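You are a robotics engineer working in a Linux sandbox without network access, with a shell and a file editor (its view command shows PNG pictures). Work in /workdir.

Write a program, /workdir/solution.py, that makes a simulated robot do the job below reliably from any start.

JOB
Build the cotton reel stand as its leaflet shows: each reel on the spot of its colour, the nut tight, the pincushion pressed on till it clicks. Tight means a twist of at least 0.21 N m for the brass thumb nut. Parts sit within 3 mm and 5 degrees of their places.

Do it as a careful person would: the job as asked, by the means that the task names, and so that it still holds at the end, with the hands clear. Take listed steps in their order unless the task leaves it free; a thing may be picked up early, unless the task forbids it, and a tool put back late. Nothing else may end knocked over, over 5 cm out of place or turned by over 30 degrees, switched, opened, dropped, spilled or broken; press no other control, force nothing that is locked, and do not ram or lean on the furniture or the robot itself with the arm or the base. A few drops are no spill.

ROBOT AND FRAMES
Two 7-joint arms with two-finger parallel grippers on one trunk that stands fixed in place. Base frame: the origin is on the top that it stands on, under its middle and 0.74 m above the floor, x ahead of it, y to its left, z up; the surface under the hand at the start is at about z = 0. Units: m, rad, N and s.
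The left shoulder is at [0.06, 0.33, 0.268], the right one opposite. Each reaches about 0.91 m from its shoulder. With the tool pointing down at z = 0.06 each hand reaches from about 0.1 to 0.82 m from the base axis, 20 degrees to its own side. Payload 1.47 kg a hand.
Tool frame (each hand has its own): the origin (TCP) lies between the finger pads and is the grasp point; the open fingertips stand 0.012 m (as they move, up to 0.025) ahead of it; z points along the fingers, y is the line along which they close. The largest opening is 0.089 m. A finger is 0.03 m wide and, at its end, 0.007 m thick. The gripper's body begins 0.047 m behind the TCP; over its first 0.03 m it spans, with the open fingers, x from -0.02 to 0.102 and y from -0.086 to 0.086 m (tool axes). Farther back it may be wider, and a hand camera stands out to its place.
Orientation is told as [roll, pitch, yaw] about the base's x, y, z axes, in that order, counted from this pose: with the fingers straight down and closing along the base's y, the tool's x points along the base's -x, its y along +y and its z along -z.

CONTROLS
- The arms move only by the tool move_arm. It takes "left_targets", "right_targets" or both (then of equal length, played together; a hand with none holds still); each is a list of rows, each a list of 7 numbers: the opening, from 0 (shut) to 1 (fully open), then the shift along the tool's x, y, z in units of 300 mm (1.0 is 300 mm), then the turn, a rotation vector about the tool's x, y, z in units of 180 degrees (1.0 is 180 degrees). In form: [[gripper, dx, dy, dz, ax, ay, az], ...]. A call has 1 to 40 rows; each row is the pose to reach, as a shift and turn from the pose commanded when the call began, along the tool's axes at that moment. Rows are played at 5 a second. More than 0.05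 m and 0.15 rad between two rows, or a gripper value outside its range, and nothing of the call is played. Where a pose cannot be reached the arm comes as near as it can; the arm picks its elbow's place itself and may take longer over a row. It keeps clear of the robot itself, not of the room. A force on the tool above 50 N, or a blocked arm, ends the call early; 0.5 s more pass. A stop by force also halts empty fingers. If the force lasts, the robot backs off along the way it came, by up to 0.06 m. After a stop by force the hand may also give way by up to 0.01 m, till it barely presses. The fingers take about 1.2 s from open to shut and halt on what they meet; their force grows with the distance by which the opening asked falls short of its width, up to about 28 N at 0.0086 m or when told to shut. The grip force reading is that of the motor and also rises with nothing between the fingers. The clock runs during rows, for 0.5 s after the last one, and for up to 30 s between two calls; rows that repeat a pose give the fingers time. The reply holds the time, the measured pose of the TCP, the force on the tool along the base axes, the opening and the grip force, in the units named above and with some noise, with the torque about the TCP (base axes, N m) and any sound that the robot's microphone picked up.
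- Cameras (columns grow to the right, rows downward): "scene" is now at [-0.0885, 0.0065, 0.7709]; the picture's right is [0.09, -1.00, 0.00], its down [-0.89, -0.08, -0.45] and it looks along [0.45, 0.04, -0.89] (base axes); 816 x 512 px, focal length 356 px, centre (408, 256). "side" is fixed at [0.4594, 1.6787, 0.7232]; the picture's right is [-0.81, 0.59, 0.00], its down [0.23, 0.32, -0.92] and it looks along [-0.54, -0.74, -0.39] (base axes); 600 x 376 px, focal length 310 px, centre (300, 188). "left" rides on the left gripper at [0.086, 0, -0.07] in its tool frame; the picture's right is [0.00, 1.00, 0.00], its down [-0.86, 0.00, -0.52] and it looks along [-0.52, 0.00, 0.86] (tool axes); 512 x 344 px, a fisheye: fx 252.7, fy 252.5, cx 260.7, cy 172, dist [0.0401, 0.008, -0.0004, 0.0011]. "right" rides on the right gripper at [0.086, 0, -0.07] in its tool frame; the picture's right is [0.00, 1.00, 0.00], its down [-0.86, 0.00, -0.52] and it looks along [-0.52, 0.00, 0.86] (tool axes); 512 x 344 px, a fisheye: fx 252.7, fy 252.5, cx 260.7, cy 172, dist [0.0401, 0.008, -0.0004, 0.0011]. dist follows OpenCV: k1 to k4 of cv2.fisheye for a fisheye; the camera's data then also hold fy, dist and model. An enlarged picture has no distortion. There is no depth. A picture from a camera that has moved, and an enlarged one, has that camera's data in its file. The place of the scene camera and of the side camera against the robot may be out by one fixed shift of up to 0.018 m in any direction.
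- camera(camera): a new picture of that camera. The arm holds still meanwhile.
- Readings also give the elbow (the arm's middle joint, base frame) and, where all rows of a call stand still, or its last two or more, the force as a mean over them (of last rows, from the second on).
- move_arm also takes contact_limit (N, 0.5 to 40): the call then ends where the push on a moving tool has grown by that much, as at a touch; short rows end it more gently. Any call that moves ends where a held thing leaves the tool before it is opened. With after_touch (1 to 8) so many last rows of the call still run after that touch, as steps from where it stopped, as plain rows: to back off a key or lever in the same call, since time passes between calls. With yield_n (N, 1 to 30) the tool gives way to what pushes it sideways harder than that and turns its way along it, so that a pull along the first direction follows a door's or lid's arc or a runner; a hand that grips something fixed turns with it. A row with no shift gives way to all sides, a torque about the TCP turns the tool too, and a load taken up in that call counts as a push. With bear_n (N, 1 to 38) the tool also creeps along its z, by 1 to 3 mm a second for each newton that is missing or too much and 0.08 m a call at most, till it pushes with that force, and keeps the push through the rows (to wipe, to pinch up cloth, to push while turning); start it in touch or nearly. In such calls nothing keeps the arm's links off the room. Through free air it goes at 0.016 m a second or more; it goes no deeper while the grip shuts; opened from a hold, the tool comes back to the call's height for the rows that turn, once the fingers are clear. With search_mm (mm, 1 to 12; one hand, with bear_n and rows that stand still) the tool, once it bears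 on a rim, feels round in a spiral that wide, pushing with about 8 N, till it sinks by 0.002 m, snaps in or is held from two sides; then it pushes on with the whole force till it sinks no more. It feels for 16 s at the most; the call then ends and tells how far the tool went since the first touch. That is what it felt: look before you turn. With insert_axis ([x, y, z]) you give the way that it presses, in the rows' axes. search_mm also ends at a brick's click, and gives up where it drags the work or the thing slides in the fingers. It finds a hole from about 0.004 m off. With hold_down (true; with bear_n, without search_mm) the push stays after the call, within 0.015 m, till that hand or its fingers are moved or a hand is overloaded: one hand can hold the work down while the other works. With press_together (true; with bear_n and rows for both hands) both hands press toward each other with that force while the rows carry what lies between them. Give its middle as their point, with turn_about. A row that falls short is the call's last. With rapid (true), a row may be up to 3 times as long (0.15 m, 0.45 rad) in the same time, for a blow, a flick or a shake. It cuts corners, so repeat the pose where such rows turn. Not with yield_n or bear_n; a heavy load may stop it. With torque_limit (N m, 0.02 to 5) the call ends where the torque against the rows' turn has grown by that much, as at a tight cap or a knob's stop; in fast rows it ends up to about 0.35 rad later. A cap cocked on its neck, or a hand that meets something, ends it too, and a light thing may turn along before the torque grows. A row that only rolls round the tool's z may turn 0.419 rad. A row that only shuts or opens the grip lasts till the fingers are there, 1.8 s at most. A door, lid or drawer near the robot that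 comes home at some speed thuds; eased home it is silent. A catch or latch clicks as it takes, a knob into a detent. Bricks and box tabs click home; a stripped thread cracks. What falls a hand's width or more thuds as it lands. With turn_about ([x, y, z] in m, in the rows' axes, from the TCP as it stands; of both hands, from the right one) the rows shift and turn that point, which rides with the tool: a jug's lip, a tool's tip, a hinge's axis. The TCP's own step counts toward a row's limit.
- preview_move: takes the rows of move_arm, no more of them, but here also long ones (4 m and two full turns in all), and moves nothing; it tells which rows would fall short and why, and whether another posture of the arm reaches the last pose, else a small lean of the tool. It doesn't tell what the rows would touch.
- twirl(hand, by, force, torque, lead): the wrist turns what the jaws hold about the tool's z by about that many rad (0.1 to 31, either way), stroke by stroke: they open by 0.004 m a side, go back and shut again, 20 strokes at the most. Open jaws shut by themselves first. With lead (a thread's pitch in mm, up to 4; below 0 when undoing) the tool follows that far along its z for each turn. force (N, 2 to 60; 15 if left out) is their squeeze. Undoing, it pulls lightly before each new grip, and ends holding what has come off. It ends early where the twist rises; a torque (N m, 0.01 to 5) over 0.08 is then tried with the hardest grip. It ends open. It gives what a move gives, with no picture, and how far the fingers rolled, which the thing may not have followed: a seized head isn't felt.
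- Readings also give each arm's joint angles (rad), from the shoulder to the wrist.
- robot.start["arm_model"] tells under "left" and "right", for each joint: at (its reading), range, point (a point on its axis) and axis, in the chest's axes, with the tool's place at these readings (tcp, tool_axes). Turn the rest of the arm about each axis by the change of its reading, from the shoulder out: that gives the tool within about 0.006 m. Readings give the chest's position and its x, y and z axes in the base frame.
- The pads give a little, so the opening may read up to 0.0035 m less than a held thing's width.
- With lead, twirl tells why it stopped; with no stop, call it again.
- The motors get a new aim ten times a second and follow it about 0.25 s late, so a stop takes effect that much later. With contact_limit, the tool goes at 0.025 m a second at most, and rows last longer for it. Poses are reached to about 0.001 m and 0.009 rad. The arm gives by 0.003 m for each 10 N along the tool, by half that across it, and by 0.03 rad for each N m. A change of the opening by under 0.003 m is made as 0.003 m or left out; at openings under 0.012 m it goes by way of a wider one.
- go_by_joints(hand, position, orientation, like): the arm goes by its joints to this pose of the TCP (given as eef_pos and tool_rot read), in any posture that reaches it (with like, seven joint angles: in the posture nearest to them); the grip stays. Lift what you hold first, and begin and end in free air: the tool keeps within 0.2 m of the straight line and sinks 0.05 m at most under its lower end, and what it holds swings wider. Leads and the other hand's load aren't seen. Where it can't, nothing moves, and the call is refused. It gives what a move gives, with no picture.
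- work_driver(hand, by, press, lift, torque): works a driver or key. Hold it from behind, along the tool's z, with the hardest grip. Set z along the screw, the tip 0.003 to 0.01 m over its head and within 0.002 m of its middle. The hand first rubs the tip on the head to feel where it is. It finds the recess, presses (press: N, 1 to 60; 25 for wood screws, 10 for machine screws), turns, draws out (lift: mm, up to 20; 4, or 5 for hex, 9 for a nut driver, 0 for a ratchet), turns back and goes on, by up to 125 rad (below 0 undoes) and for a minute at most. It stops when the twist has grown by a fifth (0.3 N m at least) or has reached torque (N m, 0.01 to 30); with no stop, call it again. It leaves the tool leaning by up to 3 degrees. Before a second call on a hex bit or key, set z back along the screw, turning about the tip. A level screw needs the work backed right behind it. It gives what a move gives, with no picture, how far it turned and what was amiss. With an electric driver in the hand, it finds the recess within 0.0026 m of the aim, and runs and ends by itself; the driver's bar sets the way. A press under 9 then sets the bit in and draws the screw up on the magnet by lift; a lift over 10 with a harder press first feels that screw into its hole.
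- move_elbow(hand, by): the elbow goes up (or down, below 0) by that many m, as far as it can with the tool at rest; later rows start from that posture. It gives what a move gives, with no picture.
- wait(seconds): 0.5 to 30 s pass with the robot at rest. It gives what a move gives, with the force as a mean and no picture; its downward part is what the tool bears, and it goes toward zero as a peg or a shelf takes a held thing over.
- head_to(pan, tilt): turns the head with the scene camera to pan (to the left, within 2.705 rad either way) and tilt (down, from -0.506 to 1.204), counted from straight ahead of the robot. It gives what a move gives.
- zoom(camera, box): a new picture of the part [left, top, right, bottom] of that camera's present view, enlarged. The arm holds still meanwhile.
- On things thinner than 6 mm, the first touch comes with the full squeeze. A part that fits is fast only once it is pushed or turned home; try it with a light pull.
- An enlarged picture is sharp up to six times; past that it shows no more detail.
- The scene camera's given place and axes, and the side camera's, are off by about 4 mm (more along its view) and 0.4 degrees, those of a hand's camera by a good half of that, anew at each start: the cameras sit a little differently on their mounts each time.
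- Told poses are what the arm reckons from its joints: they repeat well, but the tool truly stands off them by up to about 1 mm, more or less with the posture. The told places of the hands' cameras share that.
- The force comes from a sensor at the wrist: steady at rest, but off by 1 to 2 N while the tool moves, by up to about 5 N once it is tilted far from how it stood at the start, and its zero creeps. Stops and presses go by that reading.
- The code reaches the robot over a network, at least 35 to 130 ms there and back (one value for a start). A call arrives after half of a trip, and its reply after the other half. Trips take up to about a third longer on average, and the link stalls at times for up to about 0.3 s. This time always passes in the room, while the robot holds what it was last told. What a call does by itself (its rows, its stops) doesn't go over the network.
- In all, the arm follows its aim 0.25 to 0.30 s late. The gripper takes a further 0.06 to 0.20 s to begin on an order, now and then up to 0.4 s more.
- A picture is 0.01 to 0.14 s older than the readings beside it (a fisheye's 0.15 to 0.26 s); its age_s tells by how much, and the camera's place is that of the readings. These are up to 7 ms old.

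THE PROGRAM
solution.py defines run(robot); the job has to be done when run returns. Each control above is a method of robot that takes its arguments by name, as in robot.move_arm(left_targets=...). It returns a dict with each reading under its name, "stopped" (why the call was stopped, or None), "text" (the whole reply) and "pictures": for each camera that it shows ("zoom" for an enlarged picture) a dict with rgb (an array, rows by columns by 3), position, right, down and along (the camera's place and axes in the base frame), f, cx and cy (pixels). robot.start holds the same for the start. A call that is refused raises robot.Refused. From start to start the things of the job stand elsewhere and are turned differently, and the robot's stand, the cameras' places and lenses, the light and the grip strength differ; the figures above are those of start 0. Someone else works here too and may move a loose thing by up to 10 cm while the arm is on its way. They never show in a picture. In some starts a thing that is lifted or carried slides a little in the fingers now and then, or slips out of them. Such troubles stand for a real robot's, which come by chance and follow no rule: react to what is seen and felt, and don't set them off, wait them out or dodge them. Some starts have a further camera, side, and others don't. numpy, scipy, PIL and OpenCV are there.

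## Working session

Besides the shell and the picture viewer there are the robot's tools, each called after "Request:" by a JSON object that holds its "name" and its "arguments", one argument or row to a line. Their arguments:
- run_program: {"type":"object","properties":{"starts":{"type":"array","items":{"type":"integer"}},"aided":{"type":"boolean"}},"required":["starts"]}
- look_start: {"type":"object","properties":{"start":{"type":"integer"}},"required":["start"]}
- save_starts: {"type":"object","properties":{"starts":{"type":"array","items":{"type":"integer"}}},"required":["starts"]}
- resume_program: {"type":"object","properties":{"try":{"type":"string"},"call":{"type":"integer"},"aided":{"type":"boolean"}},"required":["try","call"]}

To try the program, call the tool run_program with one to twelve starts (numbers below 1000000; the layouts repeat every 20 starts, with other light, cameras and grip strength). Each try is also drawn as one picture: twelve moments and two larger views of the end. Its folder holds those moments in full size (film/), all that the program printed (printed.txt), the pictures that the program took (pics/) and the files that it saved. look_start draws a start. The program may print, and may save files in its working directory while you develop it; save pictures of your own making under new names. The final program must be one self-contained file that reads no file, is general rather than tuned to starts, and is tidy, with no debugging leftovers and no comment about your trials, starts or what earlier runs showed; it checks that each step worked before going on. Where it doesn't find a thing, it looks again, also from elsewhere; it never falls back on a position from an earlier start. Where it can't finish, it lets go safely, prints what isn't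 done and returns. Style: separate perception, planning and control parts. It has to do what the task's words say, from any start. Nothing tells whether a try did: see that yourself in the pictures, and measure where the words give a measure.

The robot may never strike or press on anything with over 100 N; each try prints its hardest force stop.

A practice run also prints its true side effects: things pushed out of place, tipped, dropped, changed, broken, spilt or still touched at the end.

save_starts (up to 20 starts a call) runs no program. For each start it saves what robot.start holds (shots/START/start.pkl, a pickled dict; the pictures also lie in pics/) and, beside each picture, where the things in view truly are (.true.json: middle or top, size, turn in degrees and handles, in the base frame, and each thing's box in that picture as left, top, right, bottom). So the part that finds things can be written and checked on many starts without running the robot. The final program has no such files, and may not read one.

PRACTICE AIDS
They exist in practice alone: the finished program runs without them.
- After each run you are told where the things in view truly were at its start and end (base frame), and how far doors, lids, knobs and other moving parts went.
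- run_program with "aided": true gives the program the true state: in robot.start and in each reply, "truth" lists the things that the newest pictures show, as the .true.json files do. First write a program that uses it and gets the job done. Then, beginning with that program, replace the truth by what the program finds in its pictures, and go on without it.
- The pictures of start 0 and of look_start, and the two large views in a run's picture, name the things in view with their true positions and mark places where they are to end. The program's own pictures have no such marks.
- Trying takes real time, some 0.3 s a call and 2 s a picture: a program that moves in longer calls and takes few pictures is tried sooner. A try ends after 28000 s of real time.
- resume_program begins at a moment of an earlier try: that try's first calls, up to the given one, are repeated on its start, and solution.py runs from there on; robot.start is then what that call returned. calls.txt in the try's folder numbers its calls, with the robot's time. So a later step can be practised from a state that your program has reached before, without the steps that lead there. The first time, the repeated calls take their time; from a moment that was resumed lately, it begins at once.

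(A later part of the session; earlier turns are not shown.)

```bash
cd /workdir && cat src/15_world.py
```

```text
def find_clutter(view, walls, leaflets, bodies):
    """Posts round every coloured thing on the table that is none of the bodies."""
    known = np.zeros(view.rgb.shape[:2], np.uint8)
    for body in bodies:
        draw(known, view.camera, body, "hidden")
    for foot in leaflets:
        corners = leaflet_points(np.array([[-0.5], [0.5]]) * LEAFLET_WIDTH, [0.0, 1.0])
        fill_hull(known, view.camera, foot + corners.reshape(-1, 3), HIDDEN)

    def square(metres):
        return np.ones((1 + round(metres / view.camera.pixel_size(np.zeros(3))),) * 2, np.uint8)

    vivid = np.linalg.norm(cv2.blur(view.chroma, (3, 3)), axis=2) > 0.12
    strange = (vivid & (cv2.dilate(known, square(0.016)) == 0)).astype(np.uint8)
    strange = cv2.dilate(cv2.morphologyEx(strange, cv2.MORPH_OPEN, square(0.005)), square(0.006))
    heights = np.arange(0.0, 0.15, 0.005)
    cells = np.array([(x, y, 0.0) for x in np.arange(0.0, walls[0] - 0.05, 0.01)
                      for y in np.arange(walls[1] + 0.05, FAR_LEFT, 0.01)])
    filled = sample(strange, view.camera.project(cells[:, None] + heights[:, None] * UP))
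    mostly = np.cumsum(filled, axis=1) >= 0.75 * np.arange(1, len(heights) + 1)
    tops = (heights * filled * mostly).max(1) * filled[:, 0]
    return np.column_stack([cells[:, :2], np.full(len(cells), 0.007), tops + 0.01])[tops > 0]


# ---- What is known of the table ------------------------------------------------------

GLIMPSED, SEEN, SURELY_SEEN = 0.5, 0.6, 0.68    # scores of a sighting
UNMOVED_BONUS = 0.04                            # from above, a nut looks alike either way up
TRACKED, STILL_THERE = 0.45, 0.33               # the support of a fit, and of one that confirms


class World:
    """The room, and the last place at which each part was seen."""

    def __init__(self):
        self.walls, self.leaflets = None, []
        self.clutter = np.empty((0, 4))
        self.parts = {}
        self.mounted = set()
        self.lost = set()                       # not where they were last seen
        self.fallen = set()                     # these may lie on their sides

    def loose(self):
        return [shape for shape in LOOSE_PARTS if shape not in self.mounted]

    def stand(self):
        return [body for shape, body in self.parts.items() if shape in {BASE, *self.mounted}]

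    def riders(self, host):
        return [self.parts[shape] for shape in LOOSE_PARTS
                if shape in self.mounted and HOST[shape] is host]

    def neighbours(self, shape):
        """The loose parts that may be in the way of a hand that takes this one, nearest first."""
        gaps = {other: np.linalg.norm(self.parts[other].middle - self.parts[shape].middle)
                - other.radius for other in self.loose() if other is not shape}
        return sorted((other for other in gaps if gaps[other] < 0.09), key=gaps.get)

    def nearer_than(self, body, eye):
        """The parts that may hide some of this one; the flat ones with pins hardly do."""
        distance = np.linalg.norm(body.middle - eye)
        return [other for shape, other in self.parts.items()
                if shape is not body.shape and not shape.pins
                and np.linalg.norm(other.middle - eye) < distance]

    def seat(self, shape):
        return seat_on(self.parts[HOST[shape]], shape)

    def stand_shape(self):
        """The base and all that is mounted on it, as one shape."""
        inner = [self.parts[BASE].inverse().carry(self.parts[shape]) for shape in self.mounted]
        return replace(BASE, solids=BASE.solids + tuple(
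            solid.placed(body) for body in inner for solid in body.shape.solids))

    def tier_twist(self):
        return wrap(self.parts[TIER].yaw - self.parts[BASE].yaw)

    def at_turn_of(self, shape):
        """The world as it will be when this part's turn has come."""
        future = copy.copy(self)
        future.parts, future.mounted = dict(self.parts), set(self.mounted)
        for earlier in LOOSE_PARTS[:LOOSE_PARTS.index(shape)]:
            future.parts[earlier] = future.seat(earlier)
            future.mounted.add(earlier)
        return future

    def note(self, body):
        """Notes a part's new place; what is mounted on it goes along."""
        for rider in self.riders(body.shape):
            self.note(body.carry(self.parts[body.shape].inverse().carry(rider)))
        self.parts[body.shape] = body
        self.lost.discard(body.shape)

    def note_drop(self, body):
        """Notes where a part left the fingers; where it came to rest has yet to be seen."""
        self.note(body)
        self.lost.add(body.shape)
        self.fallen.add(body.shape)

    def read_room(self, view):
        self.walls = find_walls(view) or self.walls
        self.leaflets = find_leaflets(view) or self.leaflets

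    def read_table(self, view):
        self.parts = {shape: body for shape, body in self.parts.items() if shape is BASE}
        self.spot(view, [BASE, *LOOSE_PARTS])
        self.clutter = find_clutter(view, self.walls, self.leaflets, self.parts.values())

    def decks(self):
        """The z of each level top of the stand, with the part that it belongs to."""
        return {body.origin[2] + z: body for body in self.stand() for *_, z in body.shape.pins}

    def ways_to_rest(self, shape):
        """Lists of the poses in which a part may be found; a fallen one also on the stand."""
        if shape is BASE or shape not in self.fallen:
            return [resting_poses(self.stand_shape() if shape is BASE else shape)]
        return [resting_poses(shape, level, lean)
                for level in (0.0, *self.decks()) for lean in (0.0, *shape.leans)]

    def spot(self, view, shapes):
        """Looks for parts, notes them and returns their shapes."""
        found = [Sighting(replace(body, shape=shape), score)
                 for shape in shapes for poses in self.ways_to_rest(shape)
                 for body, score in sightings(view, poses)]
        for shape in self.fallen.intersection(shapes, self.parts, LOOSE_PARTS) - self.lost:
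            body, score = judge(view, fit_resting(view, self.parts[shape]))
            found.append(Sighting(body, score + UNMOVED_BONUS))
        taken = [body for body in self.stand() if BASE not in shapes]
        for body, score in sorted(found, key=lambda sighting: -sighting.score):
            if (self._is_convincing(view, body, score) and self._is_open(view, body, taken)
                    and all(other.shape is not body.shape for other in taken)):
                if self._is_elsewhere(body):
                    nearby = post_distances(self.clutter, body.rim_points()) < 0.01
                    self.clutter = self.clutter[~nearby]
                taken.append(body)
                self.note(body)
        return {body.shape for body in taken} & {*shapes}

    def _is_elsewhere(self, body):
        """Whether a body is at a place where its part was not known to be."""
        before = self.parts.get(body.shape)
        return before is None or np.linalg.norm(before.middle - body.middle) > 0.04

    def _is_convincing(self, view, body, score):
        """At a new place a part has to show nearly whole: a sliver may be one of another part."""
        if not self._is_elsewhere(body):
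            return score > SEEN
        least = SURELY_SEEN if body.shape in self.parts else SEEN
        return score > least and visible_share(view, body) > 0.75

    def _is_open(self, view, body, others):
        """Whether the body would have support and room, and the camera a free sight of it."""
        if body.bottom > 0.005 and not any(
                abs(body.bottom - level) < 0.005
                and np.linalg.norm((body.middle - deck.origin)[:2]) < deck.shape.radius
                for level, deck in self.decks().items()):
            return False
        eye, (ahead, right) = view.camera.position, self.walls
        ray = np.linspace(body.middle, eye, int(np.linalg.norm(eye - body.middle) / 0.004))
        on_table = 0.015 < body.middle[0] < ahead and right < body.middle[1] < FAR_LEFT
        if not on_table or any(leaflet_distances(foot, ray).min() < 0 for foot in self.leaflets):
            return False
        posts = np.reshape([post for other in others for post in other.posts()
                            if post[3] > body.bottom + 0.005], (-1, 4))
        radii = 0.6 * body.shape.radius * (np.arange(len(ray)) == 0)
        return bool(np.all(post_distances(posts, ray, radii) > 0))

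    def track(self, view, host, cover=None):
        """Measures the base or the mounted tier anew; false if the picture shows it has gone.

        The cover is a part that hides some of it.
        """
        body, in_front = self.parts[host], [cover] if cover else []
        riders = [body.inverse().carry(r) for r in self.riders(host) if r.shape is not TIER]
        if host is BASE and TIER in self.mounted:
            in_front += [self.parts[TIER], *self.riders(TIER)]
        fit = fit_any_twist(partial(fit_resting, view, in_front=in_front, riders=riders), body)
        found = fit.support > (STILL_THERE if fit.body.is_near(body, 0.003, 0.06) else TRACKED)
        if found:
            self.note(fit.body)
        return found or fit.edges is None

    def confirm(self, view, shape, height):
        """A part as the picture shows it on its pin, at about this height; or None."""
        seat = self.seat(shape).at_height(height)
        order = nearest_last(view, [seat] + [b for b in self.stand() if b.shape is not shape])
        in_front = order[[body.shape for body in order].index(shape) + 1:]
        fit = fit_any_twist(partial(fit_on_pin, view, in_front=in_front), seat)
        return fit.body if judge(view, fit, in_front, alone=False).score > SEEN else None
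```

```bash
cd /workdir && cat src/10_perception.py
```

```text
# ======================================================================================
# Perception
# ======================================================================================

# Each paint's usual colour; only its chromaticity is used.
PAINTS = {
    "wood": (197, 151, 104), "red": (187, 62, 56), "orange": (218, 112, 51),
    "yellow": (204, 166, 49), "green": (70, 128, 71), "blue": (66, 95, 159),
    "purple": (114, 70, 135), "pink": (210, 132, 140), "white": (204, 194, 175),
    "brass": (130, 93, 23), "velvet": (169, 61, 62),
}
TABLE_PAINT = np.array([118.0, 133.0, 137.0])
SUNLIGHT = np.array([1.07, 1.0, 0.88])          # how a patch of sun tints a colour
SHEEN = np.array([0.62, 1.0, 1.0])              # velvet looks greyer at its outline
DARK_MATERIALS = ("black", "bore")
MATERIALS = ("unknown", "hidden", "steel", "thread", *DARK_MATERIALS, *PAINTS)
UNKNOWN, HIDDEN, STEEL, THREAD = range(4)
MOUNT_SPREADS = np.array([0.0015, 0.0015, 0.0025, 0.003, 0.003, 0.003])


def chromaticity(rgb):
    """Two colour coordinates that do not change with brightness."""
    rgb = np.asarray(rgb, np.float32) + 2
    opponents = np.float32([[0.707, 0.408], [-0.707, 0.408], [0.0, -0.816]])
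    return rgb @ opponents / rgb.sum(-1, keepdims=True)


def paint_likeness(chroma, material):
    """From 0 to 1, how near chromaticities are to that of a paint, in shade or in sun."""
    light = SHEEN if material == "velvet" else SUNLIGHT
    paint, tinted = chromaticity([PAINTS[material], light * PAINTS[material]])
    strength = np.linalg.norm(paint)
    x, y = paint / strength
    scale = np.float32([[x, -y], [y, x]]) / np.float32([0.03 + 0.1 * strength,
                                                        0.02 + 0.02 * strength])
    offset, tint = (chroma - paint) @ scale, (tinted - paint) @ scale
    offset -= np.clip(offset @ tint / (tint @ tint), 0, 1)[..., None] * tint
    return 1 / (1 + ((offset ** 2).sum(-1) / 3) ** 2)


def white_balance(rgb):
    """Gains that take out the tint of the lamps and the camera, told by the shaded table."""
    pixels = cv2.blur(np.float32(rgb), (5, 5))[::4, ::4].reshape(-1, 3)
    gains = np.log(TABLE_PAINT / (pixels[pixels[:, 1] > 45] + 1))
    gains -= gains[:, 1:2]
    gains = gains[np.linalg.norm(gains, axis=1) < 0.36]
    coolest_first = gains[np.argsort(gains[:, 2] - gains[:, 0])]
    return np.float32(np.exp(np.median(coolest_first[:len(gains) // 5], axis=0)))


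@dataclass(frozen=True)
class Camera:
    """A pinhole camera; its axes are the picture's right, its down and the line of sight."""
    position: np.ndarray
    axes: np.ndarray
    focal: float
    centre: np.ndarray
    size: tuple

    def project(self, points):
        local = (points - self.position) @ self.axes
        return local[..., :2] / np.maximum(local[..., 2:], 0.005) * self.focal + self.centre

    def on_level(self, pixel, height):
        """Where a pixel's ray meets the level plane at this height, or None."""
        ray = self.axes @ np.append((np.asarray(pixel) - self.centre) / self.focal, 1.0)
        if ray[2] > -0.2:
            return None
        return self.position + ray * (height - self.position[2]) / ray[2]

    def inside(self, pixels, border=0.0):
        return np.all((pixels >= border) & (pixels <= np.subtract(self.size, 1 + border)), axis=-1)

    def pixel_size(self, point):
        return max((point - self.position) @ self.axes[:, 2], 0.005) / self.focal

    def corrected(self, error):
        """The camera after a shift and a turn, both given in its own axes."""
        return replace(self, position=self.position + self.axes @ error[:3],
                       axes=self.axes @ turn(error[3:]))

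    def window(self, corner, size):
        return replace(self, centre=self.centre - corner, size=tuple(int(s) for s in size))

    def shrunk(self, factor):
        return replace(self, focal=self.focal / factor, centre=(self.centre + 0.5) / factor - 0.5,
                       size=(self.size[0] // factor, self.size[1] // factor))


class View:
    """A picture with its camera. A hand's view also knows where its own fingers are."""

    def __init__(self, picture, gains, mount_error=np.zeros(6), opening=None):
        self.rgb = cv2.GaussianBlur(np.float32(picture["rgb"]) * gains, (0, 0), 0.7)
        axes = np.column_stack([picture["right"], picture["down"], picture["along"]])
        self.told = Camera(np.array(picture["position"], float), turn(rotation_vector(axes)),
                           picture["f"], np.array([picture["cx"], picture["cy"]]) - 0.5,
                           self.rgb.shape[1::-1])
        self.camera = self.told.corrected(mount_error)
        self.opening = opening
        self.tool = Frame(self.told.position, self.told.axes).carry(HAND_CAMERA.inverse())
        self.log = np.log(self.rgb + 12)
        self.chroma = chromaticity(self.rgb)
        self._likeness = {}

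    def likeness(self, material, factor=1):
        """For each pixel, from 0 to 1, how much it looks like the material."""
        if (material, factor) not in self._likeness:
            if factor == 1:
                result = self._compare(material)
            else:
                width, height = self.camera.shrunk(factor).size
                result = cv2.resize(self.likeness(material)[:height * factor, :width * factor],
                                    (width, height), interpolation=cv2.INTER_AREA)
            self._likeness[material, factor] = result.astype(np.float32)
        return self._likeness[material, factor]

    def _compare(self, material):
        if material in DARK_MATERIALS:
            return np.clip((0.72 - self._relative_brightness()) / 0.25, 0, 1)
        table = paint_likeness(chromaticity(TABLE_PAINT), material)
        result = np.clip((paint_likeness(self.chroma, material) - table) / (1 - table), 0, 1)
        if material == "white":
            result *= np.clip((self._relative_brightness() - 0.35) / 0.25, 0, 1)
        return result

    def _relative_brightness(self):
        """Brightness against the brightest nearby, which shadows change little."""
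        brightness = self.rgb.max(-1)
        reach = 2 * int(0.045 * self.camera.focal / (1 if self.opening is not None else 5)) + 1
        smooth = cv2.blur(brightness, (3, 3))
        return brightness / (cv2.dilate(smooth, np.ones((reach, reach), np.uint8)) + 1)

    def finger_corners(self):
        boxes = finger_boxes(self.opening) if self.opening is not None else ()
        return [self.tool.point(list(itertools.product(*zip(*box)))) for box in boxes]


def sample(image, pixels):
    grid = np.asarray(pixels, np.float32).reshape(-1, pixels.shape[-2], 2)
    values = cv2.remap(image, grid, None, cv2.INTER_LINEAR, borderMode=cv2.BORDER_REPLICATE)
    return values.reshape(pixels.shape[:-1] + image.shape[2:])


# ---- Drawing a part as a camera would see it -----------------------------------------

def circle(solid, radius, z):
    return RING * radius + [solid.x, solid.y, z]


def fill_hull(canvas, camera, points, value):
    pixels = np.clip(camera.project(points), -4000, 4000)
    cv2.fillConvexPoly(canvas, cv2.convexHull(np.int32(np.round(pixels * 16))), value, shift=4)


def draw(canvas, camera, body, material=None):
    """Paints the body's materials, or all of it in one material, from far to near."""
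    body = body.facing(camera.position)
    eye = (camera.position - body.origin) @ body.axes[:, 2]
    facing = [s for s in body.shape.solids if s.z0 < s.z1 or (eye > s.z1 if s.z1 else eye < 0)]
    for solid in sorted(facing, key=lambda s: -abs((s.z0 + s.z1) / 2 - eye)):
        rims = np.vstack([circle(solid, solid.r0, solid.z0), circle(solid, solid.r1, solid.z1)])
        fill_hull(canvas, camera, body.point(rims), MATERIALS.index(material or solid.material))


def render(camera, body, in_front=(), fingers=()):
    """The material that each pixel should show."""
    canvas = np.zeros(camera.size[::-1], np.uint8)
    draw(canvas, camera, body)
    for other in in_front:
        draw(canvas, camera, other, "hidden")
    for corners in fingers:
        fill_hull(canvas, camera, corners, HIDDEN)
    return canvas


def visible_share(view, body):
    """The share of a body that is neither beyond the picture's edge nor behind a finger."""
    pixels = view.camera.project(body.rim_points())
    hidden = np.float32(render(view.camera, body, fingers=view.finger_corners()) == HIDDEN)
    return np.mean(view.camera.inside(pixels) & (sample(hidden, pixels) < 0.5))


def frame_round(camera, body, border):
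    """Corner and size of the box of pixels that holds the body."""
    rims = [circle(s, r, z)[::4] for s in body.shape.solids if s.material != "steel"
            for r, z in ((s.r0, s.z0), (s.r1, s.z1))]
    pixels = np.clip(camera.project(body.point(np.vstack(rims))), -1500, 2500)
    corner = np.floor(pixels.min(0) - border).astype(int)
    return corner, np.ceil(pixels.max(0) + border).astype(int) - corner


def cut(image, corner, size, outside=0.0):
    """A box of the image, filled up where it lies outside."""
    result = np.full((size[1], size[0]), outside, image.dtype)
    low, high = np.maximum(corner, 0), np.minimum(corner + size, image.shape[1::-1])
    if np.all(high > low):
        a, b = low - corner, high - corner
        result[a[1]:b[1], a[0]:b[0]] = image[low[1]:high[1], low[0]:high[0]]
    return result


# ---- Finding a part by its colours ---------------------------------------------------

class Sighting(NamedTuple):
    body: Body
    score: float


def resemblance(view, body, factor=1, reach=0, in_front=(), alone=True):
    """How well the picture shows the body, from 0 to 1, at each shift of up to reach pixels.

    Every material has to be where the body has it and, for a body that stands alone, not in
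    the band round it.
    """
    camera = view.camera.shrunk(factor)
    band = max(2, round(0.3 * min(body.shape.radius, 0.03) / camera.pixel_size(body.middle)))
    corner, size = frame_round(camera, body, band + 1)
    nothing = np.zeros((2 * reach + 1, 2 * reach + 1), np.float32)
    if size.max() > 1200:
        return nothing
    labels = render(camera.window(corner, size), body, in_front,
                    view.finger_corners() if reach == 0 else ())

    def mean_over(mask, material):
        mask = np.float32(mask / mask.sum())
        patch = cut(view.likeness(material, factor), corner - reach, size + 2 * reach)
        if reach == 0:
            return (patch * mask).sum(keepdims=True)
        return cv2.matchTemplate(patch, mask, cv2.TM_CCORR)

    depths = {MATERIALS[m]: cv2.distanceTransform(np.uint8(labels == m), cv2.DIST_L2, 3).clip(0, 4)
              for m in np.unique(labels) if m > THREAD and (labels == m).sum() >= 6}
    if not depths:
        return nothing
    terms = [mean_over(depth ** 2, material) for material, depth in depths.items()]
    weights = [(0.4 if material == "bore" else 1.0) * min(1.0, depth[depth > 0].mean() / 2.5) ** 2
               for material, depth in depths.items()]
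    weights = list(np.divide(weights, max(weights)))
    own = ((labels > HIDDEN) & (labels != STEEL)).astype(np.uint8)
    grown = [cv2.dilate(own, cv2.getStructuringElement(cv2.MORPH_ELLIPSE, (2 * k + 1,) * 2))
             for k in (1, band + 1)]
    around = (grown[1] > grown[0]) & (labels == UNKNOWN)
    if alone and around.any():
        vivid = [material for material in depths if material not in ("white", *DARK_MATERIALS)]
        if body.shape.pins:
            vivid = ["wood"]
        spill = sum(mean_over(around, material) for material in vivid
                    if material != "wood" or body.bottom < BASE_TOP / 2)
        terms.append(1 - 1.5 * spill)
        weights.append(1.5)
    logs = [w * np.log(np.clip(t, 0.02, 1)) for w, t in zip(weights, terms)]
    return np.exp(sum(logs) / sum(weights))


def best_match(view, poses, pixel, factor, reach):
    """The score and the place of the pose that the picture shows best within reach of a pixel."""
    camera, best = view.camera.shrunk(factor), Sighting(None, 0.0)
    for pose in poses:
        anchor = camera.on_level(pixel, pose.middle[2])
        if anchor is None or not (-0.15 < anchor[0] < 0.9 and abs(anchor[1]) < 1.0):
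            break
        scores = resemblance(view, pose.shifted(anchor - pose.middle), factor, reach)
        _, score, _, peak = cv2.minMaxLoc(scores)
        middle = camera.on_level(np.add(pixel, peak) - reach, pose.middle[2])
        if score > best.score and middle is not None:
            best = Sighting(pose.shifted(middle - pose.middle), score)
    return best


def candidates(view, poses, count=4):
    """The likeliest places of a part. poses lists the ways in which it may rest."""
    shape = poses[0].shape
    ahead = view.camera.on_level(np.divide(view.camera.size, 2), 0.0)
    pixel = view.camera.pixel_size(ahead) if ahead is not None else 0.001
    factor = max(1, round(max(shape.radius / 16, 0.0011) / pixel))
    camera, reach = view.camera.shrunk(factor), 24
    materials = {solid.material for solid in shape.solids} & {*PAINTS, "black"}
    if shape is CUSHION:
        materials.remove("wood")                # it is hidden from above
    paints = [view.likeness(material, factor) > 0.5 for material in materials]
    found = []
    for cell in itertools.product(*(range(reach, s + reach, 2 * reach) for s in camera.size)):
        near = np.s_[max(cell[1] - 2 * reach, 0):cell[1] + 2 * reach,
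                     max(cell[0] - 2 * reach, 0):cell[0] + 2 * reach]
        if sum(np.count_nonzero(paint[near]) < 6 for paint in paints) <= len(paints) // 3:
            found.append(best_match(view, poses, cell, factor, reach))
    best = []
    for body, score in sorted(found, key=lambda sighting: -sighting.score):
        if score > 0.3 and len(best) < count and all(
                np.linalg.norm(body.middle - other.middle) > shape.radius for other in best):
            centred = best_match(view, poses, camera.project(body.middle), factor, reach // 3)
            best.append(centred.body or body)
    return best


# ---- Measuring a part by its edges ---------------------------------------------------

class Edges(NamedTuple):
    """Points on a part's rims, with where the picture shows each of them."""
    local: np.ndarray
    pixels: np.ndarray
    normals: np.ndarray
    weights: np.ndarray

    def misses(self, camera, body):
        return ((camera.project(body.point(self.local)) - self.pixels) * self.normals).sum(1)


def side_lines(solid, eye):
    """Points on the two lines in which an eye, given in the part's frame, sees its sides."""
    bearing = np.arctan2(eye[1], eye[0])
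    aside = np.arccos(min(solid.r0 / (np.hypot(*eye[:2]) + 1e-9), 1.0))
    return [solid.r0 * heading(bearing + way * aside) + UP * z
            for way in (-1, 1) for z in np.arange(solid.z0 + 0.002, solid.z1 - 0.001, 0.002)]


def visible_rims(view, body, in_front):
    """The rim points at which the material changes: place, pixel, normal and both materials.

    The base's own rim is rounded and is left out. The sides of a lying part count as rims.
    """
    solids = [s for s in body.shape.solids if s.material != "steel" and s.r0 < BASE.radius]
    rims = {(s.x, s.y, r, z): circle(s, r, z) for s in solids
            for r, z in ((s.r0, s.z0), (s.r1, s.z1))
            if not any(lid.z0 == z < lid.z1 and lid.r0 > r and s.z0 < z for lid in solids)}
    sides = [point for s in solids if s.r0 == s.r1 and not body.upright
             for point in side_lines(s, body.inverse().point(view.camera.position))]
    local = np.vstack([*rims.values(), *sides])
    tangents = np.vstack([np.cross(UP, RING)] * len(rims) + [UP] * len(sides))
    camera = view.camera
    pixels = camera.project(body.point(local))
    normals = (camera.project(body.point(local + 1e-4 * tangents)) - pixels)[:, ::-1] * [1, -1]
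    normals /= np.linalg.norm(normals, axis=1, keepdims=True) + 1e-12
    labels = render(camera, body, in_front, view.finger_corners())
    at = np.round([pixels - 1.6 * normals, pixels + 1.6 * normals]).astype(int)
    at = np.clip(at, 0, np.subtract(camera.size, 1))
    before, after = both = labels[at[..., 1], at[..., 0]]
    keep = (before != after) & camera.inside(pixels, 4) & ~np.isin(both, (HIDDEN, STEEL)).any(0)
    return local[keep], pixels[keep], normals[keep], before[keep], after[keep]


def measure_edges(view, body, reach, in_front=()):
    """Looks up to reach metres across each rim for a step between the expected materials."""
    local, pixels, normals, before, after = visible_rims(view, body, in_front)
    if len(local) < 12:
        return None
    span = int(np.clip(reach / view.camera.pixel_size(body.middle), 2, 60))
    offsets = np.arange(-span - 2.5, span + 2.6, 0.5)
    lines = pixels[:, None] + offsets[:, None] * normals[:, None]
    colours = sample(view.log, lines)
    step = colours[:, 6:-4] - colours[:, 4:-6]
    contrast = np.linalg.norm(step - 0.6 * step.mean(2, keepdims=True), axis=2)
    strength = np.sqrt(contrast)
    for materials, shifted in ((before, lines[:, :-10]), (after, lines[:, 10:])):
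        for material in np.unique(materials[materials > THREAD]):
            rows = materials == material
            strength[rows] *= 0.2 + 0.8 * sample(view.likeness(MATERIALS[material]), shifted[rows])
    peaks = (contrast[:, 1:-1] >= contrast[:, :-2]) & (contrast[:, 1:-1] >= contrast[:, 2:])
    strength = strength[:, 1:-1] * peaks
    rows, best = np.arange(len(local)), strength.argmax(1)
    a, b, c = (contrast[rows, best + k] for k in range(3))
    offset = offsets[best + 6] + 0.25 * np.clip((a - c) / np.minimum(a - 2 * b + c, -1e-6), -1, 1)
    weights = np.clip((strength[rows, best] - 0.08) / 0.15, 0, 1)
    return Edges(local, pixels + offset[:, None] * normals, normals, weights)


def nearest_last(view, bodies):
    """The bodies in the order in which they cover one another."""
    return sorted(bodies, key=lambda body: (round(body.origin[2], 3),
                                            -np.linalg.norm(body.origin - view.camera.position)))


def measure_together(view, body, riders, reach, in_front):
    """The edges of a body and of the parts that stand on it, which are given in its frame."""
    bodies = [body] + nearest_last(view, map(body.carry, riders))
    found = []
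    for k, part in enumerate(b.facing(view.camera.position) for b in bodies):
        edges = measure_edges(view, part, reach, [*bodies[k + 1:], *in_front])
        if edges is not None:
            found.append(edges._replace(local=body.inverse().point(part.point(edges.local))))
    return Edges(*map(np.concatenate, zip(*found))) if found else None


class Fit(NamedTuple):
    body: Body
    support: float                              # the share of its rims that the picture shows
    edges: Edges = None


def edge_support(view, body, edges):
    tolerance = max(1.2, 0.0005 / view.camera.pixel_size(body.middle))
    return float(np.mean(edges.weights * (abs(edges.misses(view.camera, body)) < tolerance)))


def fit_edges(view, place, spreads, reaches, in_front=(), riders=()):
    """Fits place(values) -> body to the picture; spreads are the values' likely sizes."""
    spreads = np.asarray(spreads, float)
    values = np.zeros(len(spreads))
    for reach in reaches:
        body = place(values * spreads)
        edges = measure_together(view, body, riders, reach, in_front)
        if edges is None:
            return Fit(body, 0.0)

        def residuals(v):
            return np.append(edges.weights * edges.misses(view.camera, place(v * spreads)), v)

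        scale = max(0.5, 0.2 * reach / view.camera.pixel_size(body.middle))
        values = least_squares(residuals, values, loss="cauchy", f_scale=scale, max_nfev=15).x
    body = place(values * spreads)
    return Fit(body, edge_support(view, body, edges), edges)


def fit_resting(view, body, in_front=(), riders=(), reach=0.004, loose_height=False):
    """Measures a part that rests at a known height: its x, y and turn about the vertical."""
    def place(values):
        shift = [values[0], values[1], values[3] if loose_height else 0.0]
        return body.turned(turn(UP * values[2]), body.middle).shifted(shift)

    turnable = bool(body.shape.pins) or abs(body.axes[2, 2]) < 0.95
    spreads = [0.02, 0.02, 0.5 if turnable else 0.0] + [0.005] * loose_height
    reaches = [reach] + [r for r in (0.006, 0.0024, 0.0012, 0.0008) if r < reach]
    return fit_edges(view, place, spreads, reaches, in_front, riders)


def fit_on_pin(view, body, in_front):
    """Measures a part on its pin, on which it may stand higher or lower than expected."""
    def place(values):
        return body.turned(turn(UP * values[3]), body.origin).shifted(values[:3])

    spreads = [0.0003, 0.0003, 0.01, 0.3 * bool(body.shape.pins)]
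    return fit_edges(view, place, spreads, (0.004, 0.0025, 0.0012, 0.0008), in_front)


def fit_any_twist(fit, body):
    """The best of fit(body); the tier is tried turned further and further till it fits well."""
    best = fit(body)
    for twist in np.outer(np.arange(0.15, np.pi, 0.15), (1, -1)).flat:
        if body.shape is not TIER or best.support > 0.6:
            break
        best = max(best, fit(body.turned(turn(UP * twist), body.origin)), key=lambda f: f.support)
    return best


def calibrate(views, fits):
    """The error of a hand camera's mount, from fits of the base in views from several sides.

    Returns the error, the base's place, and the largest mean miss in any view, in metres.
    """
    first = fits[0].body.at_height(0.0)

    def place(values):
        return first.turned(turn(UP * values[8]), first.origin).shifted([*values[6:8], 0.0])

    def misses(values):
        base = place(values)
        return [fit.edges.weights * fit.edges.misses(view.told.corrected(values[:6]), base)
                * view.camera.pixel_size(base.origin) for view, fit in zip(views, fits)]

    def residuals(values):
        return np.concatenate([*misses(values), 0.001 * values[:6] / MOUNT_SPREADS]) / 0.0003

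    values = least_squares(residuals, np.zeros(9), loss="soft_l1", x_scale=0.003).x
    return values[:6], place(values), max(abs(m).mean() for m in misses(values))


def fit_held(view, held):
    """Measures a part that may have slid in the fingers; the fit is in the robot's frame."""
    def placer(start):
        def place(values):
            twist = turn([0.0, values[3], 0.0]) @ turn(start.axes[:, 2] * values[4])
            return view.tool.carry(start.turned(twist, PAD).shifted(values[:3]))
        return place

    spreads = [0.003, 0.001, 0.003, 0.05, 0.1 * bool(held.shape.pins)]
    down, best = -view.tool.axes[2], Fit(view.tool.carry(held), 0.0)
    for slide in np.arange(0.0, 0.031, 0.005):
        fit = fit_edges(view, placer(held.shifted(down * slide)), spreads,
                        (0.003, 0.002, 0.0012, 0.0008))
        best = max(best, fit, key=lambda f: f.support)
        if best.support > 0.85:
            break
    return best


def resting_poses(shape, level=0.0, lean=0.0):
    """The part on a level, with its axis leaning so far, turned in each way that shows."""
    body = Body(np.zeros(3), turn([0.0, lean, 0.0]), shape).resting_on(level)
    turns = 1 if lean % np.pi == 0 and not shape.pins else 12 if shape.reversible else 24
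    return [body.turned(turn(UP * k * np.pi / 12), body.middle) for k in range(turns)]


def judge(view, fit, in_front=(), alone=True):
    """A score from 0 to 1 for a fit, by its colours and its edges."""
    colours = float(resemblance(view, fit.body, in_front=in_front, alone=alone)[0, 0])
    return Sighting(fit.body, colours ** 0.7 * fit.support ** 0.3)


def sightings(view, poses):
    """The places at which the picture seems to show a part."""
    shape = poses[0].shape
    reach = max(0.004, shape.radius / 7, 0.0 if poses[0].upright else shape.height / 8)
    return [judge(view, fit_resting(view, body, reach=reach)) for body in candidates(view, poses)]


# ---- The room ------------------------------------------------------------------------

FAR_LEFT = 0.8                                  # the y beyond which the table is of no concern


def edge_score(view, image, inner, outer, step):
    """For each row of point pairs, the share in which the image is higher at the inner point."""
    pixels = [view.camera.project(points) for points in (inner, outer)]
    seen = view.camera.inside(pixels[0]) & view.camera.inside(pixels[1])
    rise = sample(image, pixels[0]) - sample(image, pixels[1])
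    return (np.clip(rise / step, -1, 1) * seen).mean(-1)


def blueness(view):
    return cv2.GaussianBlur(view.log[..., 2] - view.log[..., 0], (0, 0), 0.8)


def find_wall(view, outward, along):
    """How far off, in this direction, the blue table ends at a wall; None if it isn't seen."""
    distances = np.arange(0.45, 1.0, 0.004)
    line = distances[:, None, None] * outward + along
    scores = edge_score(view, blueness(view), line - 0.012 * outward, line + 0.012 * outward, 0.2)
    scores = np.convolve(scores, np.ones(5) / 5, "same")
    strong = np.flatnonzero(scores > max(0.1, 0.45 * scores.max()))
    if not len(strong):
        return None
    last = strong[strong > strong[-1] - 8]
    return float(distances[last[scores[last].argmax()]])


def find_walls(view):
    """The x of the wall ahead and the y of the wall to the right."""
    x, y = np.eye(3)[:2]
    right = find_wall(view, -y, np.linspace(-0.05, 0.7, 100)[:, None] * x)
    if right is None:
        return None
    ahead = find_wall(view, x, (np.linspace(0.0, 1.3, 130)[:, None] - right) * y)
    return None if ahead is None else (ahead, -right)


def leaflet_points(across, up):
    """Points on a leaflet whose foot's middle is at the origin; up runs from 0 to 1."""
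    across, up = np.broadcast_arrays(across, up)
    return np.stack([up * LEAFLET_LEAN, across, up * LEAFLET_HEIGHT], -1)


def find_leaflets(view):
    """The middle of the foot of each leaflet that leans on the table."""
    half, gap = LEAFLET_WIDTH / 2, 0.01
    across, up = np.linspace(-half + gap, half - gap, 16), np.linspace(0.05, 0.95, 12)
    inner, outer = (np.vstack([leaflet_points(across, d / 0.3), leaflet_points(across, 1 - d / 0.3),
                               leaflet_points(half - d, up), leaflet_points(d - half, up)])
                    for d in (gap, -gap))
    feet = np.array([(x, y, 0.0) for x in np.arange(0.3, 0.7, 0.005)
                     for y in np.arange(-0.7, 1.1, 0.006)])
    red = cv2.dilate(view.log[..., 0], np.ones((2, 2), np.uint8))
    scores = np.concatenate([edge_score(view, red, some + inner, some + outer, 0.2)
                             for some in np.array_split(feet[:, None], 20)])
    result = []
    while scores.max() > 0.4:
        result.append(feet[scores.argmax()])
        scores[abs(feet[:, 1] - result[-1][1]) < LEAFLET_WIDTH] = 0
    return result
```

```bash
cd /workdir && ls; ls tries 2>/dev/null | tail -20; grep -n -i twirl tries/054_start248/calls.txt | head -20
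```

```text
__pycache__
build.sh
dev
pics
runs
shots
solution.py
src
start0grep: tries/054_start248/calls.txt: No such file or directory
```

```bash
cd /workdir && ls runs | tail -20; grep -n -i twirl runs/054_start248/calls.txt | head -20; ls runs/055* ; cat runs/055*/printed.txt | head -80
```

```text
048_start244
048_start246
048_start259
049_start259
050_start259
051_start259
052_start247
052_start249
052_start257
052_start258
052_start265
052_start279
053_start257
054_start248
054_start250
054_start251
054_start253
054_start254
054_start285
055_start248
453:453 752.4 s twirl
454:454 792.7 s twirl
455:455 832.9 s twirl
456:456 874.3 s twirl
457:457 890.5 s twirl
calls.txt
film
film.png
pics
printed.txt
solution.py
right [0.3372, -0.0214, 0.1832] [-0.002, 0.0, -1.569] [-0.2, 0.2, 0.0]
[0.3367, -0.0204, 0.1797] [-0.1, 0.1, 0.0] [-0.02, 0.01, 0.0] None ['fingers rolled: 9.006', 'strokes: 4']
    [('small white', [0.306, -0.041, 0.13], -157.0), ('small black', [0.37, -0.038, 0.13], 128.0), ('small pink ', [0.336, 0.016, 0.13], 139.0), ('turned colu', [0.336, -0.02, 0.066], -55.0), ('upper tier', [0.337, -0.02, 0.128], -178.0), ('brass thumb', [0.337, -0.02, 0.163], -89.0)]
[0.3357, -0.0195, 0.1768] [0.0, 0.1, -0.1] [-0.03, 0.02, 0.0] None ['fingers rolled: 9.006', 'strokes: 4']
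    [('small white', [0.305, -0.041, 0.13], -157.0), ('small black', [0.37, -0.038, 0.13], 129.0), ('small pink ', [0.335, 0.016, 0.13], 140.0), ('turned colu', [0.336, -0.02, 0.066], -54.0), ('upper tier', [0.337, -0.02, 0.128], -178.0), ('brass thumb', [0.336, -0.02, 0.161], 116.0)]
[0.3361, -0.02, 0.1739] [0.0, 0.2, -0.2] [-0.04, 0.02, 0.01] None ['fingers rolled: 9.006', 'strokes: 5']
    [('small white', [0.305, -0.041, 0.13], -157.0), ('small black', [0.37, -0.038, 0.13], 129.0), ('small pink ', [0.335, 0.016, 0.13], 140.0), ('turned colu', [0.336, -0.02, 0.066], -54.0), ('upper tier', [0.337, -0.02, 0.128], -178.0), ('brass thumb', [0.336, -0.02, 0.159], -40.0)]
[0.3358, -0.0198, 0.1718] [0.0, 0.2, 0.0] [-0.04, 0.03, 0.01] None ['fingers rolled: 9.006', 'strokes: 5']
    [('small white', [0.302, -0.036, 0.13], -164.0), ('small black', [0.367, -0.042, 0.13], 122.0), ('small pink ', [0.338, 0.016, 0.13], 134.0), ('turned colu', [0.335, -0.021, 0.066], -55.0), ('upper tier', [0.336, -0.02, 0.128], 175.0), ('brass thumb', [0.336, -0.02, 0.157], 163.0)]
[0.3353, -0.0199, 0.1707] [-0.1, 0.2, 0.0] [-0.05, 0.0, 0.01] the twist at the wrist rose to the torque asked for ['fingers rolled: 2.147', 'strokes: 3']
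    [('small white', [0.302, -0.036, 0.13], -164.0), ('small black', [0.367, -0.042, 0.13], 122.0), ('small pink ', [0.338, 0.016, 0.13], 134.0), ('turned colu', [0.335, -0.021, 0.066], -55.0), ('upper tier', [0.336, -0.02, 0.128], 175.0), ('brass thumb', [0.336, -0.021, 0.157], 42.0)]
```

```bash
cd /workdir && for d in runs/05[24]_start* runs/04[4-8]_start*; do echo "$d $(grep -c twirl $d/calls.txt)"; done; sed -n 440,480p runs/054_start248/calls.txt | cut -c1-220; cat dev/res259.py; ls dev
```

```text
runs/052_start247 5
runs/052_start249 5
runs/052_start257 5
runs/052_start258 5
runs/052_start265 5
runs/052_start279 5
runs/054_start248 5
runs/054_start250 0
runs/054_start251 5
runs/054_start253 5
runs/054_start254 5
runs/054_start285 5
runs/044_start219 5
runs/044_start220 5
runs/044_start223 5
runs/044_start224 5
runs/044_start225 5
runs/044_start226 5
runs/045_start227 5
runs/045_start228 5
runs/045_start229 5
runs/045_start230 5
runs/045_start231 5
runs/045_start232 5
runs/046_start227 0
runs/046_start235 5
runs/046_start237 5
runs/046_start238 5
runs/046_start245 5
runs/046_start252 5
runs/047_start227 5
runs/047_start233 5
runs/047_start234 5
runs/047_start236 5
runs/047_start239 0
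runs/047_start242 5
runs/048_start240 5
runs/048_start241 5
runs/048_start243 5
runs/048_start244 5
runs/048_start246 5
runs/048_start259 5
440 703.2 s zoom
441 703.4 s preview_move
442 707.8 s move_arm
443 709.4 s go_by_joints
444 710.3 s move_arm
445 710.4 s preview_move
446 713.2 s move_arm
447 714.8 s go_by_joints
448 714.8 s preview_move
449 717.4 s move_arm
450 717.5 s zoom
451 719.0 s move_arm
452 720.9 s move_arm
453 752.4 s twirl
454 792.7 s twirl
455 832.9 s twirl
456 874.3 s twirl
457 890.5 s twirl
458 891.9 s move_arm
459 891.9 s zoom
460 892.2 s preview_move
461 893.4 s move_arm
462 895.3 s go_by_joints
463 895.4 s preview_move
464 898.6 s move_arm
465 900.2 s go_by_joints
466 900.2 s preview_move
467 902.2 s move_arm
468 903.5 s go_by_joints
469 931.6 s move_arm
470 931.7 s preview_move
471 934.1 s move_arm
472 935.6 s go_by_joints
473 935.7 s preview_move
474 937.9 s move_arm
475 939.3 s go_by_joints
476 939.3 s preview_move
477 941.3 s move_arm
478 941.4 s zoom
479 942.7 s move_arm
480 945.6 s move_arm


import pickle
np.set_printoptions(precision=3, suppress=True, linewidth=200)
def run(robot):
    st = pickle.load(open('/workdir/shots/19/start.pkl', 'rb'))
    now = dict(robot.start); 
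    class R:
        start = dict(st, **{k: v for k, v in now.items() if k != 'pictures'})
        Refused = robot.Refused
        def __getattr__(s, k): return getattr(robot, k)
    job = Job(R()); arm = job.arms[1]
    L = pickle.load(open('/workdir/runs/048_start259/looks.pkl', 'rb')); s = next(l for l in L if l['n'] == 468)['state']
    SH = {x.name: x for x in (BASE, *LOOSE_PARTS)}; W = job.world
    W.walls, W.leaflets, W.clutter = s['walls'], s['leaflets'], s['clutter']
    W.parts = {SH[t[0]]: Body(t[1], t[2], SH[t[0]]) for t in s['parts']}; W.mounted = {SH[n] for n in s['mounted']}
    nut = W.parts[NUT]; goal = grasp_pose(nut, nut.point(UP * NUT.grip_height), np.radians(60), -0.6).shifted(UP * LOOK_RISE)
    print(arm.posture.joints, arm.pose.origin, arm.pose.yaw)
    P = Planner(arm.chain, job.obstacles(arm, NUT).with_body(nut), 0.046)
    yc, _ = P.yaw_change(arm.posture, goal)
    poses = P.low_crossing(arm.pose, goal, yc, P.headroom_test(1)); print(len(poses), yc)
    print(job.link.call('preview_move', **arm._rows(poses[:40]))['text'][:600])
    pts = hand_points(0.046, 0.007)
    def step(p, tag):
        po = arm.chain.follow(arm.posture, p); arm.travel([p]); q = arm.posture; g = q.links(); H = q.tool.point(pts)
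        d = [np.linalg.norm(H - (q.points[1] + t * q.axes[1]), axis=1).min() for t in (-0.07, 0, 0.07)]
        print(tag, 'real', q.joints.round(2), 'model J3 J7', po and po.joints[[2, 6]].round(2), 'gap', round((g[:, 1] - g[:, 3]).min() + .61, 3), np.round(d, 3))
        return abs(q.joints[2]) < 0.35
    for k in range(0, 28, 7): arm.travel(poses[k:k + 7])
    back = arm.pose
    for k in range(9):
        if not step(arm.pose.turned(turn(UP * 0.09), arm.pose.point(WRIST)), 'yaw'): break
    arm.travel(line(arm.pose, back))
    for p in poses[28:32]: arm.travel([p])
    for p in [a.towards(b, t) for a, b in zip(poses[31:], poses[32:]) for t in (0.5, 1.0)]:
        if not step(p, 'near'): break
base.py
clutter0.pkl
clutter1.pkl
clutter10.pkl
clutter11.pkl
clutter15.pkl
clutter16.pkl
clutter19.pkl
clutter2.pkl
clutter3.pkl
clutter4.pkl
clutter5.pkl
colours.pkl
data.py
drop.py
drop2.py
e1.py
e10.py
e2.py
e3.py
e4.py
e5.py
e6.py
e7.py
e8.py
e9.py
e_a.py
e_b.py
ed.py
fixL.npy
g1.py
g2.py
g3.py
g4.py
layouts.py
lib.py
lint.py
lk.py
log.py
mont.py
mounts.pkl
p1.py
probe.py
probe_run.py
profile_run.py
res259.py
s1.py
s2.py
show.py
sv.py
t_227.py
t_227b.py
t_227c.py
t_227d.py
t_257.py
t_259.py
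t_259b.py
t_259c.py
t_265.py
t_a.py
t_arm.py
t_b.py
t_cal.py
t_cases.py
t_col.py
t_colplot.py
t_conf.py
t_det.py
t_det2.py
t_dim.py
t_feas.py
t_flip.py
t_fp.py
t_h.py
t_h2.py
t_hid.py
t_i.py
t_j7.py
t_job.py
t_ly2.py
t_lying.py
t_m.py
t_mem.py
t_mv.py
t_n.py
t_n10.py
t_n11.py
t_n2.py
t_n3.py
t_n4.py
t_n5.py
t_n6.py
t_n7.py
t_n8.py
t_n9.py
t_ov.py
t_park.py
t_probe.py
t_prof.py
t_prof2.py
t_q.py
t_q2.py
t_q3.py
t_re.py
t_rest.py
t_room.py
t_s.py
t_sb.py
t_self.py
t_sh.py
t_smoke.py
t_sw.py
t_v.py
t_wb.py
t_wb2.py
t_why.py
t_why2.py
t_world.py
twist.py
vis0.py
```

```bash
cd /workdir && sed -n '/^def grasp_pose/,/^def free_spots/p' src/20_planning.py; grep -n "leans" src/*.py; cat runs/054_start250/printed.txt; grep -c . runs/054_start250/calls.txt; ls runs/054_start250/pics | tail -50 | tr '\n' ' '; cat runs/055_start248/solution.py | tail -20
```

```text
def grasp_pose(body, point, yaw, tilt, offset=None):
    """The tool with its pads at a point of a resting part, or as near as the fingertips allow.

    The offset is the part's x between the pads; without one, it is near their lower edge.
    """
    pad = PAD + [offset or np.clip(0.016 * np.sin(tilt), -0.008, 0.008), 0.0, 0.0]
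    tips = 0.015 * abs(np.sin(tilt)) - pad[0] * np.sin(tilt) + (FINGER_TIP - pad[2]) * np.cos(tilt)
    return tool_pose(point + UP * max(body.bottom + tips + 0.003 - point[2], 0.0), yaw, tilt, pad)


def grasps(body):
    """Groups of like tool poses that take a resting part, from the best group on.

    Leaning and offset grasps reach parts close to other things. A part that lies on its side is
    best taken near one end and at a slant, so that a quarter turn of the hand stands it up. Where
    its sides are hemmed in, it is taken by its ends, or askew.
    """
    shape, axis = body.shape, body.axes[:, 2]
    tilts = (0.0, -0.3, 0.3, -0.6, 0.58, -0.9)
    styles = [(tilt, None) for tilt in tilts] + [(0.0, -PAD_REACH)]
    styles += [(tilt, PAD_REACH if tilt <= 0 else -PAD_REACH) for tilt in tilts]
    if abs(axis[2]) > 0.95:
        point, top = body.point(UP * shape.grip_height), body.middle + UP * shape.height / 2
        groups = [[grasp_pose(body, point, yaw, *style) for yaw in YAWS] for style in styles]
        return [g for g in groups if g[0].inverse().point(top)[2] < FINGER_TIP - LEAST_BITE]
    yaw, to_end = np.arctan2(axis[1], axis[0]), axis * max(shape.height / 2 - 0.008, 0.0)
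    by_sides = [[grasp_pose(body, body.middle - end * np.sign(tilt) * to_end,
                            yaw + np.pi * (end < 0), tilt) for end in (1, -1)]
                for tilt in (0.6, -1.05, 0.35, 0.0, -0.3, -0.6)]
    skews = [(0.5, 1.5), (1 / 6, 5 / 6, 7 / 6, 11 / 6), (1 / 3, 2 / 3, 4 / 3, 5 / 3)]
    return by_sides + [[grasp_pose(body, body.middle, yaw + skew * np.pi, *style) for skew in some]
                       for style in styles for some in skews]


def is_square(held):
    """Whether the fingers are on the round sides of a part that is given in the tool's frame."""
    return abs(held.axes[1, 2]) < 0.2


def gripped_width(held):
    """How far apart the fingers stand on a part that is given in the tool's frame."""
    shape, skew = held.shape, abs(held.axes[1, 2])
    if is_square(held):
        return shape.grip_width
    return shape.height * skew + shape.grip_width * np.sqrt(max(1 - skew ** 2, 0.0))


def open_width(held, clearance):
    return min(gripped_width(held) + 2 * clearance, FULL_OPENING)


def in_hand(tool, body):
    """The body in the tool's frame; of two like ends, the one nearer the hand is its top."""
    held = tool.inverse().carry(body)
    return held.facing(held.middle - UP)


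def setting(held, foot, yaw, lean=0.0):
    """The tool's pose, at this yaw, that has the held part on a point, upright or leaning."""
    axis = TOOL_DOWN @ held.axes[:, 2]
    hinge = np.cross(axis, UP) + [0.0, 1e-9, 0.0]
    excess = np.arctan2(np.linalg.norm(hinge), axis[2]) - lean
    axes = turn(UP * yaw) @ turn(hinge / np.linalg.norm(hinge) * excess) @ TOOL_DOWN
    return Frame(foot - axes @ held.origin, axes)


def seating(held, seat, yaw):
    """The tool's pose that puts the held part on its seat; the tier decides the yaw itself."""
    pose = setting(held, seat.origin, yaw)
    if held.shape.pins:
        pose = pose.turned(turn(UP * (seat.yaw - pose.carry(held).yaw)), seat.origin)
    return pose


def entry_height(shape):
    """The z at which a part's foot meets the tip of its pin."""
    if shape in ON_THE_ROD:
        return ROD_TIP
    return BASE_PIN_TIP if HOST[shape] is BASE else ON_THE_ROD[TIER] + TIER_PIN_TIP


def landing_height(shape):
    """The z down to which a part's foot slides on its pin."""
    if shape in ON_THE_ROD:
        return THREAD_START if shape is NUT else ON_THE_ROD[shape]
    return BASE_TOP if HOST[shape] is BASE else ON_THE_ROD[TIER] + TIER_TOP


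def seatings(held, seat):
    """Targets at which the held part is let go on its pin.

    The column, whose rod meets the palm, and a reel held at a slant slide the last of the way.
    """
    shape, floor = held.shape, landing_height(held.shape)
    slide = 0.03 if shape is COLUMN else 0.012 if shape in SPOT_COLOUR else 0.002
    gaps = np.arange(SET_GAP, slide, 0.005)
    return [Target(seating(held, seat.at_height(floor + gap), yaw), 60 * gap,
                   entry_height(shape) + HOVER_GAP - floor - gap)
            for yaw in YAWS[:1 if shape.pins else None] for gap in gaps if is_square(held)]


def free_spots(shape, world, obstacles, chains):
src/00_head.py:82:    leans: tuple = (np.pi / 2,)                 # how it may come to rest after a fall
src/00_head.py:228:             0.088, BASE_TOP, reversible=False, pins=_base_pins, leans=())
src/00_head.py:237:            0.015, 0.014, 0.030, 0.014, False, leans=(np.pi / 2, np.pi))
src/00_head.py:240:                          (0.0122, 0.0372)), 0.024, 0.038, 0.048, 0.016, False, leans=(1.85, np.pi))
src/10_perception.py:554:    """The middle of the foot of each leaflet that leans on the table."""
src/15_world.py:120:                for level in (0.0, *self.decks()) for lean in (0.0, *shape.leans)]
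src/40_task.py:333:        for lean in (0.0,) if world.parts[shape].upright else (0.0, *shape.leans):
Trying again: the right arm was stopped: stopped in row 5 (right hand): the held thing left the tool; the commanded pose is now the measured one.
Trying again: the right arm was stopped: stopped in row 5 (right hand): the held thing left the tool; the commanded pose is now the measured one.
Trying again: the column is not where it was.
Trying again: the column is not between the fingers.
Trying again: the column is not where it was.
Trying again: things round the column have moved.
Trying again: things round the column have moved.
Stopped because 7 attempts at one step failed. Not done: the column is not in its place; the red reel is not in its place; the orange reel is not in its place; the yellow reel is not in its place; the green reel is not in its place; the blue reel is not in its place; the purple reel is not in its place; the upper tier is not in its place; the small white reel is not in its place; the small black reel is not in its place; the small pink reel is not in its place; the thumb nut is not in its place; the pincushion is not in its place; the nut is not tight; the pincushion is not pressed on.
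244
127_zoom.json 127_zoom.png 141_scene.json 141_scene.png 142_scene.json 142_scene.png 143_zoom.json 143_zoom.png 144_zoom.json 144_zoom.png 145_zoom.json 145_zoom.png 146_zoom.json 146_zoom.png 161_zoom.json 161_zoom.png 173_scene.json 173_scene.png 174_scene.json 174_scene.png 175_zoom.json 175_zoom.png 176_zoom.json 176_zoom.png 177_zoom.json 177_zoom.png 178_zoom.json 178_zoom.png 196_zoom.json 196_zoom.png 199_zoom.json 199_zoom.png 226_zoom.json 226_zoom.png 238_scene.json 238_scene.png 239_scene.json 239_scene.png 240_zoom.json 240_zoom.png 241_zoom.json 241_zoom.png 242_zoom.json 242_zoom.png 243_zoom.json 243_zoom.png 257_zoom.json 257_zoom.png 269_zoom.json 269_zoom.png import numpy as np
def run(robot):
    s = robot.start
    side = min(("left", "right"), key=lambda k: s[k + "_eef_pos"][2])
    print(side, s[side + "_eef_pos"], s[side + "_tool_rot"], s[side + "_force"])
    def show(r):
        t = robot.camera(camera=side)["truth"]
        print(r[side + "_eef_pos"], r[side + "_force"], r[side + "_ft_torque"], r["stopped"], [l for l in r["text"].split("\n") if "rolled" in l or "strokes" in l or "heard" in l])
        print("   ", [(x["name"][:11], np.round(x["centre"], 4).tolist(), x["yaw"]) for x in t if x["name"].startswith(("upper", "brass", "small", "turned"))])
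    for k in range(6):
        r = robot.twirl(hand=side, by=9.0, torque=0.32, lead=1.25)
        show(r)
        if r["stopped"]: break
```

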